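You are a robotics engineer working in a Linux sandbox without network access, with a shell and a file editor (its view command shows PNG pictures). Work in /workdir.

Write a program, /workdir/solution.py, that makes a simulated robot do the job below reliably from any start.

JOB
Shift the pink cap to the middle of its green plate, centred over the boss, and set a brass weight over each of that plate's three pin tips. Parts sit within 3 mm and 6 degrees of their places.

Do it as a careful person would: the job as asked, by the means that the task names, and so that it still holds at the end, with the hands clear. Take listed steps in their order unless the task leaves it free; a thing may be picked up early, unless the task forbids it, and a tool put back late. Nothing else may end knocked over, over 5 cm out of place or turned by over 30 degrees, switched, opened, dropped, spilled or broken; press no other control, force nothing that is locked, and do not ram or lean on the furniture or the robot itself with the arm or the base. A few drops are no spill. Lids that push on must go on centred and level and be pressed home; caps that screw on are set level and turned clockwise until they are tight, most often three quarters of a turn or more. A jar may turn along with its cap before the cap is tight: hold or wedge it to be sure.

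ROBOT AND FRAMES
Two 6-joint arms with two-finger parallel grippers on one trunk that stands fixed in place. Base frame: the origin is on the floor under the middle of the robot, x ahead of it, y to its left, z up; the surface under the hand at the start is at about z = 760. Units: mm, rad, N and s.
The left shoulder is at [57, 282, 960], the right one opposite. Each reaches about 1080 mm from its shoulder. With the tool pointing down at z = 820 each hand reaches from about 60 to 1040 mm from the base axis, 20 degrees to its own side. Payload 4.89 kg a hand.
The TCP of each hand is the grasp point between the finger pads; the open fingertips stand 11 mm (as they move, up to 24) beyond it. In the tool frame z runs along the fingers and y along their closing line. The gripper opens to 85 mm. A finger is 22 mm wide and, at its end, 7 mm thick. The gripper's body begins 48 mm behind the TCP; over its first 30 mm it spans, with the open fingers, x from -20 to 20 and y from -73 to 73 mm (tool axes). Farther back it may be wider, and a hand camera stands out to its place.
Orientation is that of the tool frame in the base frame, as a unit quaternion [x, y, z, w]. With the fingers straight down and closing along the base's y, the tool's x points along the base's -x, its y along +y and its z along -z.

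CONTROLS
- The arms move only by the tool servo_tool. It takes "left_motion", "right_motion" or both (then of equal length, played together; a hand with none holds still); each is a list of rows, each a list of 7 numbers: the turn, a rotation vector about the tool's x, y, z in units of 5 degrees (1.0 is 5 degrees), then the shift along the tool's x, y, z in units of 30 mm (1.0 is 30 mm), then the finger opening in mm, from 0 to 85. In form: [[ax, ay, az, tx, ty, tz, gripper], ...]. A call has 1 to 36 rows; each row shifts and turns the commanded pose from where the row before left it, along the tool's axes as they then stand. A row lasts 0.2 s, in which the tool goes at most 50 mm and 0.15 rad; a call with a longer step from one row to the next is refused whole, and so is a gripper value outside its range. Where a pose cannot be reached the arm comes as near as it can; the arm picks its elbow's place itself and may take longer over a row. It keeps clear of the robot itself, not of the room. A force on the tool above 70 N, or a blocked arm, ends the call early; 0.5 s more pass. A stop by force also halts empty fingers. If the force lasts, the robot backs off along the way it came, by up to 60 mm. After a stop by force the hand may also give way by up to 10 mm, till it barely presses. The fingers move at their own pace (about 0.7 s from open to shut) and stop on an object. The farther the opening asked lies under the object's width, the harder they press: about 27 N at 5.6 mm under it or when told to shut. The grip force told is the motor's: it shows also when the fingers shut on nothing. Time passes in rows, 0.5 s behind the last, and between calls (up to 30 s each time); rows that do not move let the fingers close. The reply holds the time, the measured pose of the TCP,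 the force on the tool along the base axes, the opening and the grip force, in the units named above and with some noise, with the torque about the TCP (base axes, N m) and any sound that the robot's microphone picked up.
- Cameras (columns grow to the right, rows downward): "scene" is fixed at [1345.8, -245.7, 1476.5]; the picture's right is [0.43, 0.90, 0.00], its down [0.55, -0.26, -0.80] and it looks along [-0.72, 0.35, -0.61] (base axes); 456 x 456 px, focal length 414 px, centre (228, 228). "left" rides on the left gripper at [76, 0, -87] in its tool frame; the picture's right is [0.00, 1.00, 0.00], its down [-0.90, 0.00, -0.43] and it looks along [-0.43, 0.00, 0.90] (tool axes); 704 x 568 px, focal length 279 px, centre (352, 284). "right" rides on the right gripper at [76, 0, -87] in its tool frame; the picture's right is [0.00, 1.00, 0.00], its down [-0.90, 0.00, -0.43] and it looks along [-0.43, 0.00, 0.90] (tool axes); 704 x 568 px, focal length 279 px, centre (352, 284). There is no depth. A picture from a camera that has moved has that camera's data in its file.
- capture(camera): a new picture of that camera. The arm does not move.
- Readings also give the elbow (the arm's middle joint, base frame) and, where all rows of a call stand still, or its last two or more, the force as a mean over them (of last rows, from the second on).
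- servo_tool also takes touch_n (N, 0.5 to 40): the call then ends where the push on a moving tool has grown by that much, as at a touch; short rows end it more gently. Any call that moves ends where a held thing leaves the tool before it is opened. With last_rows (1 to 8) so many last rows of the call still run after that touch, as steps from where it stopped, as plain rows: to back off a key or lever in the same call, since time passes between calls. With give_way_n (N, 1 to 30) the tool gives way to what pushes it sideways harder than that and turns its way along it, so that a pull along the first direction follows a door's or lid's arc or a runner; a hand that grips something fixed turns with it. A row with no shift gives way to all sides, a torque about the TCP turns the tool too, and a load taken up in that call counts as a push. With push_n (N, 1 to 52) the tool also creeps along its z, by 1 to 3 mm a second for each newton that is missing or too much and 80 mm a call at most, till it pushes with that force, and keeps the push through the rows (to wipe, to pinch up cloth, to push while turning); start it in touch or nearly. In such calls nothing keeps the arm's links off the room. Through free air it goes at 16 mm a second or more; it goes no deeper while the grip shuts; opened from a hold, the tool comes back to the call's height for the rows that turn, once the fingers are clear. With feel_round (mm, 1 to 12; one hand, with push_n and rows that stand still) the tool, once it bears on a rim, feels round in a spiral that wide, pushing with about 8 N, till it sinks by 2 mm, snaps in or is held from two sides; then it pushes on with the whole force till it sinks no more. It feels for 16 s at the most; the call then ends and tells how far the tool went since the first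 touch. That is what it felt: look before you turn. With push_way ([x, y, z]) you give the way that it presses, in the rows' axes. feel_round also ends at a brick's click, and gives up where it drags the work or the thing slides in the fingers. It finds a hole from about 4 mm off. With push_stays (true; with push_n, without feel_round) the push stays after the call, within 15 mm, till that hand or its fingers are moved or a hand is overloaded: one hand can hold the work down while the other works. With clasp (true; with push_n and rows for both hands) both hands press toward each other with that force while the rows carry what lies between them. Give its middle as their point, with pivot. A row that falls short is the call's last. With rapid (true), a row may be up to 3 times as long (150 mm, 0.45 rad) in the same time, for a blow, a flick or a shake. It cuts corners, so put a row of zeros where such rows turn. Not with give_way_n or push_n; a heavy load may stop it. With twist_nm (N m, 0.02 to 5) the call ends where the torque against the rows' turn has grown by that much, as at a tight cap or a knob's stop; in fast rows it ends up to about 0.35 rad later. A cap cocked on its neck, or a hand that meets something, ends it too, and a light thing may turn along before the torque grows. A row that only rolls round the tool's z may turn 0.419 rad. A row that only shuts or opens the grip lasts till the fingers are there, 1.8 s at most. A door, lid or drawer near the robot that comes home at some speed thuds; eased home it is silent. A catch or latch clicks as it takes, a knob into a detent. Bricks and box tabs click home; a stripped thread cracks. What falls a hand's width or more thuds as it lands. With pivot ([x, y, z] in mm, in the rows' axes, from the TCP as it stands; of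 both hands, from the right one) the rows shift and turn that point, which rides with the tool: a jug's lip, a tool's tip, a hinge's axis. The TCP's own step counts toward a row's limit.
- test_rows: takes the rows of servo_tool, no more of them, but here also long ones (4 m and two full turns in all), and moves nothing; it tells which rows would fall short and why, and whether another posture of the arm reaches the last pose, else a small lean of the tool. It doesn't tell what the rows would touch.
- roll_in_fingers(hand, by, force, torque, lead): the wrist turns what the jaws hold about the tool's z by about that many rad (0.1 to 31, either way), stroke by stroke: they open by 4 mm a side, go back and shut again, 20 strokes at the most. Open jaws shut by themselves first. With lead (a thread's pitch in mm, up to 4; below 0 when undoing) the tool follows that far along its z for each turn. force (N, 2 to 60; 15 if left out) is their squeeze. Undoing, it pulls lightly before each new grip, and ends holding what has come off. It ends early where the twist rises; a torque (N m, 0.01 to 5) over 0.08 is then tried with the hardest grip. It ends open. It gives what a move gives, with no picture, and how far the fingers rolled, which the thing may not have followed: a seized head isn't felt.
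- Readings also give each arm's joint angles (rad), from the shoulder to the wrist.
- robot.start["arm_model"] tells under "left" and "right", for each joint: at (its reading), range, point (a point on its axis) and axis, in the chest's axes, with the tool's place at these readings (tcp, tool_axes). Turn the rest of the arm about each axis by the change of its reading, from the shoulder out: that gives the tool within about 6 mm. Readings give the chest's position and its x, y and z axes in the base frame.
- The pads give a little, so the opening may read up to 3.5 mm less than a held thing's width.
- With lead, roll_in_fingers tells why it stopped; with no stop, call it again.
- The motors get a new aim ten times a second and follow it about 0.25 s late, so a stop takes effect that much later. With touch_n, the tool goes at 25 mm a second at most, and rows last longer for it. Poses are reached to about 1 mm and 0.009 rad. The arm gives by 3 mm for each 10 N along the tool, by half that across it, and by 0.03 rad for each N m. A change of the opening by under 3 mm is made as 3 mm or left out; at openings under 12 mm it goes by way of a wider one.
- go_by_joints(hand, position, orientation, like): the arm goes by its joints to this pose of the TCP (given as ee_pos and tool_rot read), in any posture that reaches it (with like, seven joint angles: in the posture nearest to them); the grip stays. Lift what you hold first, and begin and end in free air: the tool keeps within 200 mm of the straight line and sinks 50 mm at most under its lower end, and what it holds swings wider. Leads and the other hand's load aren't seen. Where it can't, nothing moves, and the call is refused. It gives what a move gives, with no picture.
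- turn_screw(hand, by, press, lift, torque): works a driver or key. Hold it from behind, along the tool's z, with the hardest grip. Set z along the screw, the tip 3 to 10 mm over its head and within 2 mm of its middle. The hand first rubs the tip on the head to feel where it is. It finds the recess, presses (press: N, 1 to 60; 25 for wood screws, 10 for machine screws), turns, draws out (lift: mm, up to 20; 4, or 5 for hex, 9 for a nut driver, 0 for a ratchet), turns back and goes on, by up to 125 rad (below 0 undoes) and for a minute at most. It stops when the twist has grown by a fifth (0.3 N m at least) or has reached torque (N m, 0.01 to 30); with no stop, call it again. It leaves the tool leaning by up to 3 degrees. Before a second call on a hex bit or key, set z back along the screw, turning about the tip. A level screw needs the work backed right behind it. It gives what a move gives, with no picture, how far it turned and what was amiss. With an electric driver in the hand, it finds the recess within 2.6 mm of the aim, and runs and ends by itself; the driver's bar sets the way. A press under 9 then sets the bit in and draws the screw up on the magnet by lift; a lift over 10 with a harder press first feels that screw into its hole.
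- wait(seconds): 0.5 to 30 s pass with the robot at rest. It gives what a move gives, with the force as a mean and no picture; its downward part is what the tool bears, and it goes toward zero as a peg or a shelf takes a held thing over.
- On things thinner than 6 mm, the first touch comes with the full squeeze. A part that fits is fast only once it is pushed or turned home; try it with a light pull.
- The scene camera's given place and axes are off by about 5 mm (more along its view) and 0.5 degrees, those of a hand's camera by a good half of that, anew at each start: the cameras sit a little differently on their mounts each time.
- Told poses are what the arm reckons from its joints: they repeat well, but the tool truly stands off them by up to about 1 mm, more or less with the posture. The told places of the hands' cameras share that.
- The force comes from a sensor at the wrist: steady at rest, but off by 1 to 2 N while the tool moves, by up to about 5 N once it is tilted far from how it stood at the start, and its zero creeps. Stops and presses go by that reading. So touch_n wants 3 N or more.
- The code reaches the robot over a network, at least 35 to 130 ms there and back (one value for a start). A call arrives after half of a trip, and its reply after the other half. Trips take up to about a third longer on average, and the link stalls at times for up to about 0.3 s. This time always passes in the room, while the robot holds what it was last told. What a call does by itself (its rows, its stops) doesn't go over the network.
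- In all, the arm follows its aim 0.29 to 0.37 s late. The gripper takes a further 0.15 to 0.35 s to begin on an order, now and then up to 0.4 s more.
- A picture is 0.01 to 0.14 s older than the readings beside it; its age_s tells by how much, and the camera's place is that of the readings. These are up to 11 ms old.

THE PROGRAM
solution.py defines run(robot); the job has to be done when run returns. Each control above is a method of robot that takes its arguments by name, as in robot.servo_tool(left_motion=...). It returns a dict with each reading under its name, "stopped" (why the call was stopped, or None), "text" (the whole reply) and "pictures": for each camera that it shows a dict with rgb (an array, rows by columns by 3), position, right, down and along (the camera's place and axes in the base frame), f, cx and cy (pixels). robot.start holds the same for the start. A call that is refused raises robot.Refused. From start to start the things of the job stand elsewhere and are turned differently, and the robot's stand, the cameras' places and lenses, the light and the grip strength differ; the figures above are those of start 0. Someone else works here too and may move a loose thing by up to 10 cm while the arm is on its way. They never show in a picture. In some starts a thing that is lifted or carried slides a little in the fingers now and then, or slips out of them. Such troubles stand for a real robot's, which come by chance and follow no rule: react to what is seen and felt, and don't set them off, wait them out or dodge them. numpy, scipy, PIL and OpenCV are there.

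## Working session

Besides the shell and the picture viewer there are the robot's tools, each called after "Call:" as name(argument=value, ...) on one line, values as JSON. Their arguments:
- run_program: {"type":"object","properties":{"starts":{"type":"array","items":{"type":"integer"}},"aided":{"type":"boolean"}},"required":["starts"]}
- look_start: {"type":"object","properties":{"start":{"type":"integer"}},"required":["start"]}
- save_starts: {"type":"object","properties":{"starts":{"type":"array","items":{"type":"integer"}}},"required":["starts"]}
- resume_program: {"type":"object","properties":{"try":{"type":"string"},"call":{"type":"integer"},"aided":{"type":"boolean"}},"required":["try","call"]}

Start 0 reads:
clock: 0.0
left_ee_pos: [590.9, 273.5, 1058.3]
left_tool_rot: [0.0, 1.0, 0.0, 0.0]
left_contact_force: [0.0, 0.0, 0.0]
left_wrist_torque: [0.0, 0.0, 0.0]
left_opening: 85.1
left_finger_force: 0.1
left_joint angles: [0.023, 0.12, 0.0, 1.66, 1.78, 1.571, 0.023]
left_elbow: [111.1, 412.0, 1382.2]
right_ee_pos: [691.3, -284.9, 1037.1]
right_tool_rot: [0.0, 1.0, 0.0, 0.0]
right_contact_force: [0.0, 0.0, 0.0]
right_wrist_torque: [0.0, 0.0, 0.0]
right_opening: 85.1
right_finger_force: 0.1
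right_joint angles: [0.002, 0.354, 0.0, 1.419, 1.775, 1.571, 0.002]
right_elbow: [207.9, -413.1, 1358.0]
chest position: [0.2, 0.1, 959.9]
chest axes: [[1.0, -0.0002, 0.0], [0.0002, 1.0, 0.0], [0.0, 0.0, 1.0]]
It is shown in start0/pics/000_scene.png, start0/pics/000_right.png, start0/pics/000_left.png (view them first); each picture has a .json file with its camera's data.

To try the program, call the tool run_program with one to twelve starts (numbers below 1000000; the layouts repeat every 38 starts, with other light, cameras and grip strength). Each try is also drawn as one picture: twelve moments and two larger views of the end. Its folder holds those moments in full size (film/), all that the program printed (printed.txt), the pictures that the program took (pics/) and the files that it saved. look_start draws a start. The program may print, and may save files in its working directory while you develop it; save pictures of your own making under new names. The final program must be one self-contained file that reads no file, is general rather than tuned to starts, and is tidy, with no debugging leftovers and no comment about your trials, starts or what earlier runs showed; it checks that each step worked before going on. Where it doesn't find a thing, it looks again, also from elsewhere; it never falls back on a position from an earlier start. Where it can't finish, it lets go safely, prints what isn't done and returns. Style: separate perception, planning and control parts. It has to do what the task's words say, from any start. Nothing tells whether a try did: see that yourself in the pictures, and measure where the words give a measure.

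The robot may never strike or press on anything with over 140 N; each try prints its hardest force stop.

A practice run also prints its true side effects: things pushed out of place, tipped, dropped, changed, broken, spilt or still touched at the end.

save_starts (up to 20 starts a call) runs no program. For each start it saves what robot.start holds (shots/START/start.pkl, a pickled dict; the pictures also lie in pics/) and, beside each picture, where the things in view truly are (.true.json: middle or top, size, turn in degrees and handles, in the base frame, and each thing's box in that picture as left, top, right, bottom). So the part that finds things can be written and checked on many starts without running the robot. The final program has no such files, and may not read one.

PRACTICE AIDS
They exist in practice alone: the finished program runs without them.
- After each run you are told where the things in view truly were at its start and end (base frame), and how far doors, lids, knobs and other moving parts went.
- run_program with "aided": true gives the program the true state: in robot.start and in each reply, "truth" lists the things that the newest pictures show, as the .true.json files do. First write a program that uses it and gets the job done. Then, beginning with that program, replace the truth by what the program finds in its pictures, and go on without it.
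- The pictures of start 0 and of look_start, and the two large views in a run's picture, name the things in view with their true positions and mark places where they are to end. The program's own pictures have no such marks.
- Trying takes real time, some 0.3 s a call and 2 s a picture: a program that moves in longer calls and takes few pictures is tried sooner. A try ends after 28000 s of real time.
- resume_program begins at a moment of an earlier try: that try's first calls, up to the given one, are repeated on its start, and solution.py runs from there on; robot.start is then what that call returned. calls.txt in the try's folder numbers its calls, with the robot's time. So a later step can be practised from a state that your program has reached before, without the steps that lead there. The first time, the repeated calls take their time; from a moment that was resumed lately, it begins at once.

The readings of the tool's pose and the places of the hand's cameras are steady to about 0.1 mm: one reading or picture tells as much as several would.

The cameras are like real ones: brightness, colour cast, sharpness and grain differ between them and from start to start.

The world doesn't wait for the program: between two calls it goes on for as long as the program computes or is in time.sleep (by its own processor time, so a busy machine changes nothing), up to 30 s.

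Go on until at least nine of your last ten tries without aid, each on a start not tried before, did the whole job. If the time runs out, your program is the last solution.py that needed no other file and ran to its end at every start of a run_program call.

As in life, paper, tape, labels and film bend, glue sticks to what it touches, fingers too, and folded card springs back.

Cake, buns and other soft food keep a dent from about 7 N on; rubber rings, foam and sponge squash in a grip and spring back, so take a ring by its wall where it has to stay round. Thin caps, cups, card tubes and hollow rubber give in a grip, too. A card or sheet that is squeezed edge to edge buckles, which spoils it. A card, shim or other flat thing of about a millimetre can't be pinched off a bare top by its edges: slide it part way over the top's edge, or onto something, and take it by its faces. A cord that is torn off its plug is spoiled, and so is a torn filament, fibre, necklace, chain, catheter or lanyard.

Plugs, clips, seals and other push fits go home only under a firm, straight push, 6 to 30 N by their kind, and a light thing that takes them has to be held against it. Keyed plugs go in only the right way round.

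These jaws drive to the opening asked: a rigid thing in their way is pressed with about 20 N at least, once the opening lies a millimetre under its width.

```bash
cd /workdir; ls -la . start0 start0/pics; cat start0/pics/*.json; nproc; python3 -V
```

```text
.:
total 16
drwxr-xr-x  4 agent agent 4096 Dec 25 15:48 .
drwxr-xr-x 22 root  root  4096 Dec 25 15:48 ..
drwxr-xr-x  2 agent agent 4096 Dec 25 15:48 pics
drwxr-xr-x  3 agent agent 4096 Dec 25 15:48 start0

start0:
total 12
drwxr-xr-x 3 agent agent 4096 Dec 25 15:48 .
drwxr-xr-x 4 agent agent 4096 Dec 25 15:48 ..
drwxr-xr-x 2 agent agent 4096 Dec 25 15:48 pics

start0/pics:
total 1340
drwxr-xr-x 2 agent agent   4096 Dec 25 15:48 .
drwxr-xr-x 3 agent agent   4096 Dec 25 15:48 ..
-rw-r--r-- 1 agent agent    194 Jan  1  1970 000_left.json
-rw-r--r-- 1 agent agent 438884 Jan  1  1970 000_left.png
-rw-r--r-- 1 agent agent    189 Jan  1  1970 000_right.json
-rw-r--r-- 1 agent agent 551052 Jan  1  1970 000_right.png
-rw-r--r-- 1 agent agent    197 Jan  1  1970 000_scene.json
-rw-r--r-- 1 agent agent 353485 Jan  1  1970 000_scene.png
{"position": [513.9, 274.3, 1145.6], "right": [0.0008, 1.0, 0.0002], "down": [0.9022, -0.0008, 0.4313], "along": [0.4313, -0.0002, -0.9022], "f": 278.9, "cx": 352.0, "cy": 284.0, "age_s": 0.028}{"position": [614.9, -285.6, 1123.9], "right": [0.0004, 1.0, 0.0002], "down": [0.902, -0.0005, 0.4317], "along": [0.4317, -0.0, -0.902], "f": 278.9, "cx": 352.0, "cy": 284.0, "age_s": 0.04}{"position": [1345.8, -245.7, 1476.5], "right": [0.4342, 0.9008, 0.0], "down": [0.5455, -0.2629, -0.7958], "along": [-0.7169, 0.3456, -0.6055], "f": 413.6, "cx": 228.0, "cy": 228.0, "age_s": 0.075}2
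Python 3.13.15
```

View /workdir/start0/pics/000_scene.png

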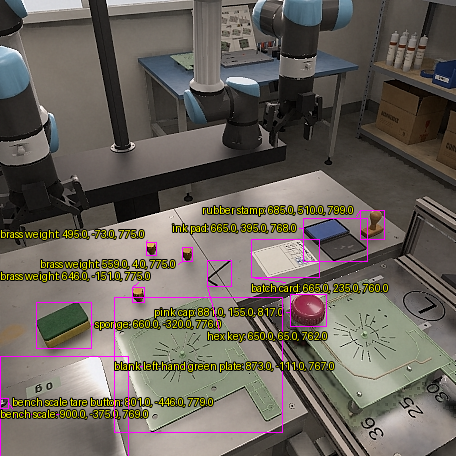

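View /workdir/start0/pics/000_right.png

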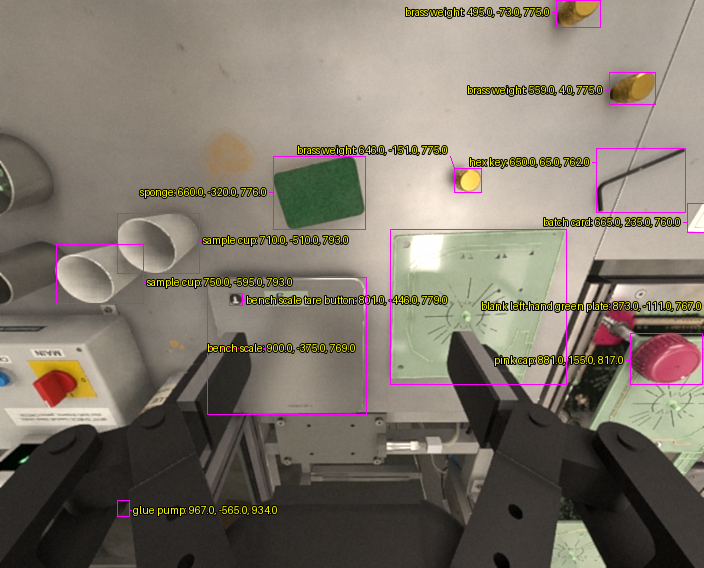

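View /workdir/start0/pics/000_left.png

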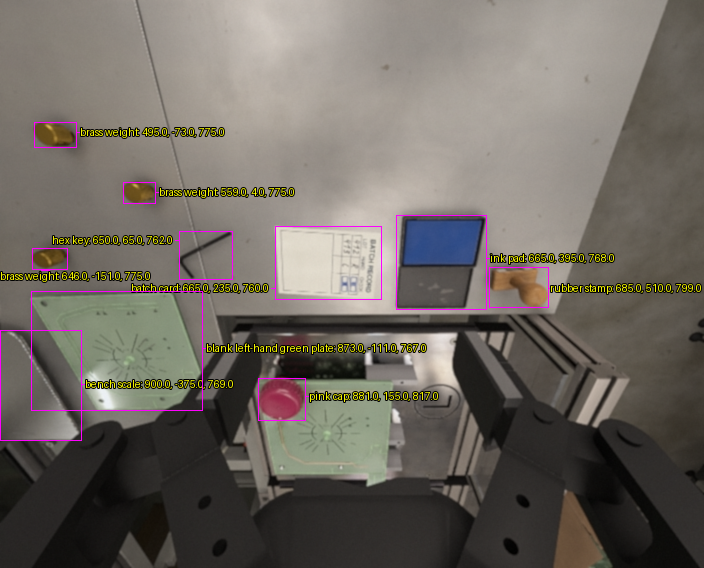

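Call:
save_starts(starts=[0,1,2,3,4,5,6,7,8,9,10,11,12,13,14,15,16,17,18,19])

```text
shots/0: start.pkl, pics/000_scene.true.json, pics/000_right.true.json, pics/000_left.true.json
shots/1: start.pkl, pics/000_scene.true.json, pics/000_right.true.json, pics/000_left.true.json
shots/2: start.pkl, pics/000_scene.true.json, pics/000_right.true.json, pics/000_left.true.json
shots/3: start.pkl, pics/000_scene.true.json, pics/000_right.true.json, pics/000_left.true.json
shots/4: start.pkl, pics/000_scene.true.json, pics/000_right.true.json, pics/000_left.true.json
shots/5: start.pkl, pics/000_scene.true.json, pics/000_right.true.json, pics/000_left.true.json
shots/6: start.pkl, pics/000_scene.true.json, pics/000_right.true.json, pics/000_left.true.json
shots/7: start.pkl, pics/000_scene.true.json, pics/000_right.true.json, pics/000_left.true.json
shots/8: start.pkl, pics/000_scene.true.json, pics/000_right.true.json, pics/000_left.true.json
shots/9: start.pkl, pics/000_scene.true.json, pics/000_right.true.json, pics/000_left.true.json
shots/10: start.pkl, pics/000_scene.true.json, pics/000_right.true.json, pics/000_left.true.json
shots/11: start.pkl, pics/000_scene.true.json, pics/000_right.true.json, pics/000_left.true.json
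shots/12: start.pkl, pics/000_scene.true.json, pics/000_right.true.json, pics/000_left.true.json
shots/13: start.pkl, pics/000_scene.true.json, pics/000_right.true.json, pics/000_left.true.json
shots/14: start.pkl, pics/000_scene.true.json, pics/000_right.true.json, pics/000_left.true.json
shots/15: start.pkl, pics/000_scene.true.json, pics/000_right.true.json, pics/000_left.true.json
shots/16: start.pkl, pics/000_scene.true.json, pics/000_right.true.json, pics/000_left.true.json
shots/17: start.pkl, pics/000_scene.true.json, pics/000_right.true.json, pics/000_left.true.json
shots/18: start.pkl, pics/000_scene.true.json, pics/000_right.true.json, pics/000_left.true.json
shots/19: start.pkl, pics/000_scene.true.json, pics/000_right.true.json, pics/000_left.true.json
```

Call:
look_start(start=1)

```text
clock: 0.0
left_ee_pos: [600.6, 287.8, 1077.0]
left_tool_rot: [-0.001, 1.0, -0.001, 0.001]
left_contact_force: [0.0, 0.0, 0.0]
left_wrist_torque: [0.0, 0.0, 0.0]
left_opening: 85.2
left_finger_force: 0.0
left_joint angles: [-0.003, 0.124, 0.0, 1.607, 1.733, 1.569, -0.003]
left_elbow: [113.0, 412.9, 1382.1]
right_ee_pos: [548.2, -117.9, 1134.9]
right_tool_rot: [0.0, 1.0, 0.0, 0.0]
right_contact_force: [0.0, 0.0, 0.0]
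right_wrist_torque: [0.0, 0.0, 0.0]
right_opening: 85.2
right_finger_force: 0.0
right_joint angles: [0.318, 0.155, 0.0, 1.422, 1.58, 1.571, 0.319]
right_elbow: [119.9, -393.0, 1380.0]
chest position: [-0.0, -0.1, 960.0]
chest axes: [[1.0, 0.0, 0.0], [0.0, 1.0, 0.0], [0.0, 0.0, 1.0]]
pictures: runs/002_start1/pics/000_scene.png, runs/002_start1/pics/000_right.png, runs/002_start1/pics/000_left.png
```

```bash
cd /workdir; ls -R shots/0 runs; for f in shots/0/pics/*.true.json; do echo $f; cat $f; echo; done; python3 -c "
import pickle
d=pickle.load(open('shots/0/start.pkl','rb'))
for k,v in d.items():
    if k=='pictures':
        for c,p in v.items(): print(c,{a:(b if a!='rgb' else (b.shape,b.dtype)) for a,b in p.items()})
    else: print(k,repr(v))
"
```

```text
runs:
002_start1

runs/002_start1:
pics

runs/002_start1/pics:
000_left.json
000_left.png
000_right.json
000_right.png
000_scene.json
000_scene.png

shots/0:
pics
start.pkl

shots/0/pics:
000_left.json
000_left.png
000_left.true.json
000_right.json
000_right.png
000_right.true.json
000_scene.json
000_scene.png
000_scene.true.json
shots/0/pics/000_left.true.json
{"time_s": 0.0, "things": [{"name": "pink cap", "centre": [881.0, 155.0, 817.0], "size": [73.0, 72.0, 26.0], "yaw": -122.0, "tilt": 1, "foot_top_z": [803.0, 830.0], "box": [258, 378, 305, 420]}, {"name": "brass weight", "centre": [495.0, -73.0, 775.0], "size": [24.0, 24.0, 30.0], "yaw": 57.0, "tilt": 0, "foot_top_z": [760.0, 790.0], "box": [34, 122, 76, 147]}, {"name": "brass weight", "centre": [646.0, -151.0, 775.0], "size": [24.0, 24.0, 30.0], "yaw": -170.0, "tilt": 0, "foot_top_z": [760.0, 790.0], "box": [32, 248, 67, 269]}, {"name": "brass weight", "centre": [559.0, 4.0, 775.0], "size": [24.0, 24.0, 30.0], "yaw": 143.0, "tilt": 0, "foot_top_z": [760.0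, 790.0], "box": [123, 182, 155, 203]}, {"name": "sponge", "centre": [660.0, -320.0, 776.0], "corners": [[699.0, -358.0, 763.0], [680.0, -270.0, 763.0], [621.0, -283.0, 763.0], [640.0, -370.0, 789.0]], "top_z": 792.0}, {"name": "batch card", "centre": [665.0, 235.0, 760.0], "corners": [[723.0, 305.0, 760.0], [618.0, 312.0, 760.0], [608.0, 165.0, 760.0], [712.0, 157.0, 760.0]], "top_z": 761.0, "own_corners": [[608.0, 165.0, 760.0], [712.0, 157.0, 760.0], [723.0, 305.0, 760.0], [618.0, 312.0, 760.0]], "lies_open": 1.0, "box": [275, 226, 381, 299]}, {"name": "ink pad", "centre": [665.0, 395.0, 768.0], "size": [110.0, 144.0, 16.0], "yaw": -90.0, "tilt": 0, "foot_top_z": [760.0, 776.0], "box": [396, 215, 486, 309]}, {"name": "bench scale tare button", "centre": [801.0, -446.0, 779.0], "handles": [[801.0, -446.0, 781.0]], "moves": "slides", "axis": [0.0, 0.0, -1.0], "now": -0.0, "shut_open": [0.0, 2.0]}, {"name": "sample cup", "centre": [710.0, -510.0, 793.0], "size": [62.0, 60.0, 65.0], "yaw": -90.0, "tilt": 0, "foot_top_z": [760.0, 825.0]}, {"name": "bench scale", "centre": [900.0, -375.0, 769.0], "size": [220.0, 260.0, 18.0], "yaw": -90.0, "tilt": 0, "foot_top_z": [760.0, 778.0], "box": [0, 330, 81, 440]}, {"name": "blank left-hand green plate", "centre": [873.0, -111.0, 767.0], "size": [223.0, 323.0, 15.0], "yaw": -88.0, "tilt": 0, "foot_top_z": [760.0, 775.0], "box": [31, 291, 202, 410]}, {"name": "rubber stamp", "centre": [685.0, 510.0, 799.0], "size": [62.0, 32.0, 78.0], "yaw": -85.0, "tilt": 0, "foot_top_z": [760.0, 838.0], "handles": [[685.0, 510.0, 821.0]], "box": [489, 267, 548, 307]}, {"name": "hex key", "centre": [650.0, 65.0, 762.0], "size": [95.0, 36.0, 5.0], "yaw": -65.0, "tilt": 0, "foot_top_z": [760.0, 765.0], "handles": [[632.0, 67.0, 762.0]], "box": [179, 231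, 232, 279]}, {"name": "sample cup", "centre": [750.0, -595.0, 793.0], "size": [62.0, 60.0, 65.0], "yaw": -90.0, "tilt": 0, "foot_top_z": [760.0, 825.0]}, {"name": "glue pump", "centre": [967.0, -565.0, 934.0], "handles": [[985.0, -565.0, 946.0]], "moves": "slides", "axis": [0.0, 0.0, -1.0], "now": -0.0, "shut_open": [0.0, 13.0]}]}
shots/0/pics/000_right.true.json
{"time_s": 0.0, "things": [{"name": "pink cap", "centre": [881.0, 155.0, 817.0], "size": [73.0, 72.0, 26.0], "yaw": -122.0, "tilt": 1, "foot_top_z": [803.0, 830.0], "box": [630, 333, 702, 384]}, {"name": "brass weight", "centre": [495.0, -73.0, 775.0], "size": [24.0, 24.0, 30.0], "yaw": 57.0, "tilt": 0, "foot_top_z": [760.0, 790.0], "box": [556, 0, 600, 27]}, {"name": "brass weight", "centre": [646.0, -151.0, 775.0], "size": [24.0, 24.0, 30.0], "yaw": -170.0, "tilt": 0, "foot_top_z": [760.0, 790.0], "box": [454, 168, 481, 192]}, {"name": "brass weight", "centre": [559.0, 4.0, 775.0], "size": [24.0, 24.0, 30.0], "yaw": 143.0, "tilt": 0, "foot_top_z": [760.0, 790.0], "box": [609, 72, 655, 104]}, {"name": "sponge", "centre": [660.0, -320.0, 776.0], "corners": [[699.0, -358.0, 763.0], [680.0, -270.0, 763.0], [621.0, -283.0, 763.0], [640.0, -370.0, 789.0]], "top_z": 792.0, "box": [273, 156, 365, 229]}, {"name": "batch card", "centre": [665.0, 235.0, 760.0], "corners": [[723.0, 305.0, 760.0], [618.0, 312.0, 760.0], [608.0, 165.0, 760.0], [712.0, 157.0, 760.0]], "top_z": 761.0, "own_corners": [[608.0, 165.0, 760.0], [712.0, 157.0, 760.0], [723.0, 305.0, 760.0], [618.0, 312.0, 760.0]], "lies_open": 1.0, "box": [687, 203, 704, 232]}, {"name": "ink pad", "centre": [665.0, 395.0, 768.0], "size": [110.0, 144.0, 16.0], "yaw": -90.0, "tilt": 0, "foot_top_z": [760.0, 776.0]}, {"name": "bench scale tare button", "centre": [801.0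, -446.0, 779.0], "handles": [[801.0, -446.0, 781.0]], "moves": "slides", "axis": [0.0, 0.0, -1.0], "now": -0.0, "shut_open": [0.0, 2.0], "box": [229, 293, 242, 305]}, {"name": "sample cup", "centre": [710.0, -510.0, 793.0], "size": [62.0, 60.0, 65.0], "yaw": -90.0, "tilt": 0, "foot_top_z": [760.0, 825.0], "box": [117, 213, 199, 273]}, {"name": "bench scale", "centre": [900.0, -375.0, 769.0], "size": [220.0, 260.0, 18.0], "yaw": -90.0, "tilt": 0, "foot_top_z": [760.0, 778.0], "box": [207, 277, 366, 414]}, {"name": "blank left-hand green plate", "centre": [873.0, -111.0, 767.0], "size": [223.0, 323.0, 15.0], "yaw": -88.0, "tilt": 0, "foot_top_z": [760.0, 775.0], "box": [390, 229, 566, 384]}, {"name": "rubber stamp", "centre": [685.0, 510.0, 799.0], "size": [62.0, 32.0, 78.0], "yaw": -85.0, "tilt": 0, "foot_top_z": [760.0, 838.0], "handles": [[685.0, 510.0, 821.0]]}, {"name": "hex key", "centre": [650.0, 65.0, 762.0], "size": [95.0, 36.0, 5.0], "yaw": -65.0, "tilt": 0, "foot_top_z": [760.0, 765.0], "handles": [[632.0, 67.0, 762.0]], "box": [596, 148, 685, 212]}, {"name": "sample cup", "centre": [750.0, -595.0, 793.0], "size": [62.0, 60.0, 65.0], "yaw": -90.0, "tilt": 0, "foot_top_z": [760.0, 825.0], "box": [56, 244, 143, 303]}, {"name": "glue pump", "centre": [967.0, -565.0, 934.0], "handles": [[985.0, -565.0, 946.0]], "moves": "slides", "axis": [0.0, 0.0, -1.0], "now": -0.0, "shut_open": [0.0, 13.0], "box": [117, 500, 129, 516]}]}
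shots/0/pics/000_scene.true.json
{"time_s": 0.0, "things": [{"name": "pink cap", "centre": [881.0, 155.0, 817.0], "size": [73.0, 72.0, 26.0], "yaw": -122.0, "tilt": 1, "foot_top_z": [803.0, 830.0], "box": [290, 294, 326, 326]}, {"name": "brass weight", "centre": [495.0, -73.0, 775.0], "size": [24.0, 24.0, 30.0], "yaw": 57.0, "tilt": 0, "foot_top_z": [760.0, 790.0], "box": [146, 242, 156, 255]}, {"name": "brass weight", "centre": [646.0, -151.0, 775.0], "size": [24.0, 24.0, 30.0], "yaw": -170.0, "tilt": 0, "foot_top_z": [760.0, 790.0], "box": [132, 287, 144, 302]}, {"name": "brass weight", "centre": [559.0, 4.0, 775.0], "size": [24.0, 24.0, 30.0], "yaw": 143.0, "tilt": 0, "foot_top_z": [760.0, 790.0], "box": [182, 247, 192, 261]}, {"name": "sponge", "centre": [660.0, -320.0, 776.0], "corners": [[699.0, -358.0, 763.0], [680.0, -270.0, 763.0], [621.0, -283.0, 763.0], [640.0, -370.0, 789.0]], "top_z": 792.0, "box": [36, 302, 91, 348]}, {"name": "batch card", "centre": [665.0, 235.0, 760.0], "corners": [[723.0, 305.0, 760.0], [618.0, 312.0, 760.0], [608.0, 165.0, 760.0], [712.0, 157.0, 760.0]], "top_z": 761.0, "own_corners": [[608.0, 165.0, 760.0], [712.0, 157.0, 760.0], [723.0, 305.0, 760.0], [618.0, 312.0, 760.0]], "lies_open": 1.0, "box": [251, 239, 319, 277]}, {"name": "ink pad", "centre": [665.0, 395.0, 768.0], "size": [110.0, 144.0, 16.0], "yaw": -90.0, "tilt": 0, "foot_top_z": [760.0, 776.0], "box": [303, 218, 367, 261]}, {"name": "bench scale tare button", "centre": [801.0, -446.0, 779.0], "handles": [[801.0, -446.0, 781.0]], "moves": "slides", "axis": [0.0, 0.0, -1.0], "now": -0.0, "shut_open": [0.0, 2.0], "box": [0, 398, 8, 408]}, {"name": "sample cup", "centre": [710.0, -510.0, 793.0], "size": [62.0, 60.0, 65.0], "yaw": -90.0, "tilt": 0, "foot_top_z": [760.0, 825.0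]}, {"name": "bench scale", "centre": [900.0, -375.0, 769.0], "size": [220.0, 260.0, 18.0], "yaw": -90.0, "tilt": 0, "foot_top_z": [760.0, 778.0], "box": [0, 356, 128, 456]}, {"name": "blank left-hand green plate", "centre": [873.0, -111.0, 767.0], "size": [223.0, 323.0, 15.0], "yaw": -88.0, "tilt": 0, "foot_top_z": [760.0, 775.0], "box": [114, 297, 282, 432]}, {"name": "rubber stamp", "centre": [685.0, 510.0, 799.0], "size": [62.0, 32.0, 78.0], "yaw": -85.0, "tilt": 0, "foot_top_z": [760.0, 838.0], "handles": [[685.0, 510.0, 821.0]], "box": [360, 210, 384, 239]}, {"name": "hex key", "centre": [650.0, 65.0, 762.0], "size": [95.0, 36.0, 5.0], "yaw": -65.0, "tilt": 0, "foot_top_z": [760.0, 765.0], "handles": [[632.0, 67.0, 762.0]], "box": [207, 260, 231, 286]}, {"name": "sample cup", "centre": [750.0, -595.0, 793.0], "size": [62.0, 60.0, 65.0], "yaw": -90.0, "tilt": 0, "foot_top_z": [760.0, 825.0]}, {"name": "glue pump", "centre": [967.0, -565.0, 934.0], "handles": [[985.0, -565.0, 946.0]], "moves": "slides", "axis": [0.0, 0.0, -1.0], "now": -0.0, "shut_open": [0.0, 13.0]}]}
stopped None
text 'clock: 0.0\nleft_ee_pos: [590.9, 273.5, 1058.3]\nleft_tool_rot: [0.0, 1.0, 0.0, 0.0]\nleft_contact_force: [0.0, 0.0, 0.0]\nleft_wrist_torque: [0.0, 0.0, 0.0]\nleft_opening: 85.1\nleft_finger_force: 0.1\nleft_joint angles: [0.023, 0.12, 0.0, 1.66, 1.78, 1.571, 0.023]\nleft_elbow: [111.1, 412.0, 1382.2]\nright_ee_pos: [691.3, -284.9, 1037.1]\nright_tool_rot: [0.0, 1.0, 0.0, 0.0]\nright_contact_force: [0.0, 0.0, 0.0]\nright_wrist_torque: [0.0, 0.0, 0.0]\nright_opening: 85.1\nright_finger_force: 0.1\nright_joint angles: [0.002, 0.354, 0.0, 1.419, 1.775, 1.571, 0.002]\nright_elbow: [207.9, -413.1, 1358.0]\nchest position: [0.2, 0.1, 959.9]\nchest axes: [[1.0, -0.0002, 0.0], [0.0002, 1.0,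 0.0], [0.0, 0.0, 1.0]]'
clock 0.0
left_ee_pos [590.9, 273.5, 1058.3]
left_tool_rot [0.0, 1.0, 0.0, 0.0]
left_contact_force [0.0, 0.0, 0.0]
left_wrist_torque [0.0, 0.0, 0.0]
left_opening 85.1
left_finger_force 0.1
left_joint angles [0.023, 0.12, 0.0, 1.66, 1.78, 1.571, 0.023]
left_elbow [111.1, 412.0, 1382.2]
right_ee_pos [691.3, -284.9, 1037.1]
right_tool_rot [0.0, 1.0, 0.0, 0.0]
right_contact_force [0.0, 0.0, 0.0]
right_wrist_torque [0.0, 0.0, 0.0]
right_opening 85.1
right_finger_force 0.1
right_joint angles [0.002, 0.354, 0.0, 1.419, 1.775, 1.571, 0.002]
right_elbow [207.9, -413.1, 1358.0]
chest position [0.2, 0.1, 959.9]
chest axes [[1.0, -0.0002, 0.0], [0.0002, 1.0, 0.0], [0.0, 0.0, 1.0]]
scene {'position': array([1345.8, -245.7, 1476.5]), 'right': array([0.4342, 0.9008, 0.    ]), 'down': array([ 0.5455, -0.2629, -0.7958]), 'along': array([-0.7169,  0.3456, -0.6055]), 'f': 413.6, 'cx': 228.0, 'cy': 228.0, 'age_s': 0.075, 'rgb': ((456, 456, 3), dtype('uint8'))}
right {'position': array([ 614.9, -285.6, 1123.9]), 'right': array([4.e-04, 1.e+00, 2.e-04]), 'down': array([ 9.020e-01, -5.000e-04,  4.317e-01]), 'along': array([ 0.4317, -0.    , -0.902 ]), 'f': 278.9, 'cx': 352.0, 'cy': 284.0, 'age_s': 0.04, 'rgb': ((568, 704, 3), dtype('uint8'))}
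left {'position': array([ 513.9,  274.3, 1145.6]), 'right': array([8.e-04, 1.e+00, 2.e-04]), 'down': array([ 9.022e-01, -8.000e-04,  4.313e-01]), 'along': array([ 4.313e-01, -2.000e-04, -9.022e-01]), 'f': 278.9, 'cx': 352.0, 'cy': 284.0, 'age_s': 0.028, 'rgb': ((568, 704, 3), dtype('uint8'))}
arm_model {'left': {'at': [0.02304, 0.12008, 0.0, 1.66068, 1.78058, 1.57062, 0.02269], 'range': [[-2.96706, 2.96706], [-1.65806, 1.95477], [0.0, 0.0], [0.03491, 2.86234], [-1.15192, 4.76475], [-2.96706, 2.96706], [-3.05433, 3.05433]], 'point': [[60.0, 420.0, 0.0], [56.8, 282.0, 0.0], [56.8, 282.0, 0.0], [110.7, 411.8, 421.9], [494.0, 403.0, 340.3], [491.1, 276.0, 340.3], [591.1, 273.7, 240.3]], 'axis': [[0.0, 0.0, -1.0], [0.0231, 0.9997, 0.0], [0.0, 0.0, 0.0], [0.0231, 0.9997, 0.0], [-0.0231, -0.9997, 0.0], [0.9997, -0.0231, 0.0], [0.0, 0.0001, 1.0]], 'slides': [False, False, False, False, False, False, False], 'tcp': [591.1, 273.7, 98.2], 'tool_axes': [[-1.0, 0.0003, 0.0], [0.0003, 1.0, -0.0001], [0.0, -0.0001, -1.0]]}, 'right': {'at': [0.00157, 0.355, 0.0, 1.41983, 1.77483, 1.5708, 0.00157], 'range': [[-2.96706, 2.96706], [-1.65806, 1.95477], [0.0, 0.0], [0.03491, 2.86234], [-1.15192, 4.76475], [-2.96706, 2.96706], [-3.05433, 3.05433]], 'point': [[60.0, -420.0, 0.0], [59.8, -282.0, 0.0], [59.8, -282.0, 0.0], [207.7, -412.8, 398.5], [591.6, -412.1, 319.1], [591.4, -285.1, 319.1], [691.4, -285.0, 219.1]], 'axis': [[0.0, 0.0, 1.0], [-0.0016, 1.0, 0.0], [0.0, 0.0, 0.0], [-0.0016, 1.0, 0.0], [0.0016, -1.0, 0.0], [-1.0, -0.0016, -0.0001], [0.0001, 0.0, -1.0]], 'slides': [False, False, False, False, False, False, False], 'tcp': [691.4, -285.0, 77.1], 'tool_axes': [[-1.0, -0.0001, -0.0001], [-0.0001, 1.0, 0.0], [0.0001, 0.0, -1.0]]}}
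```

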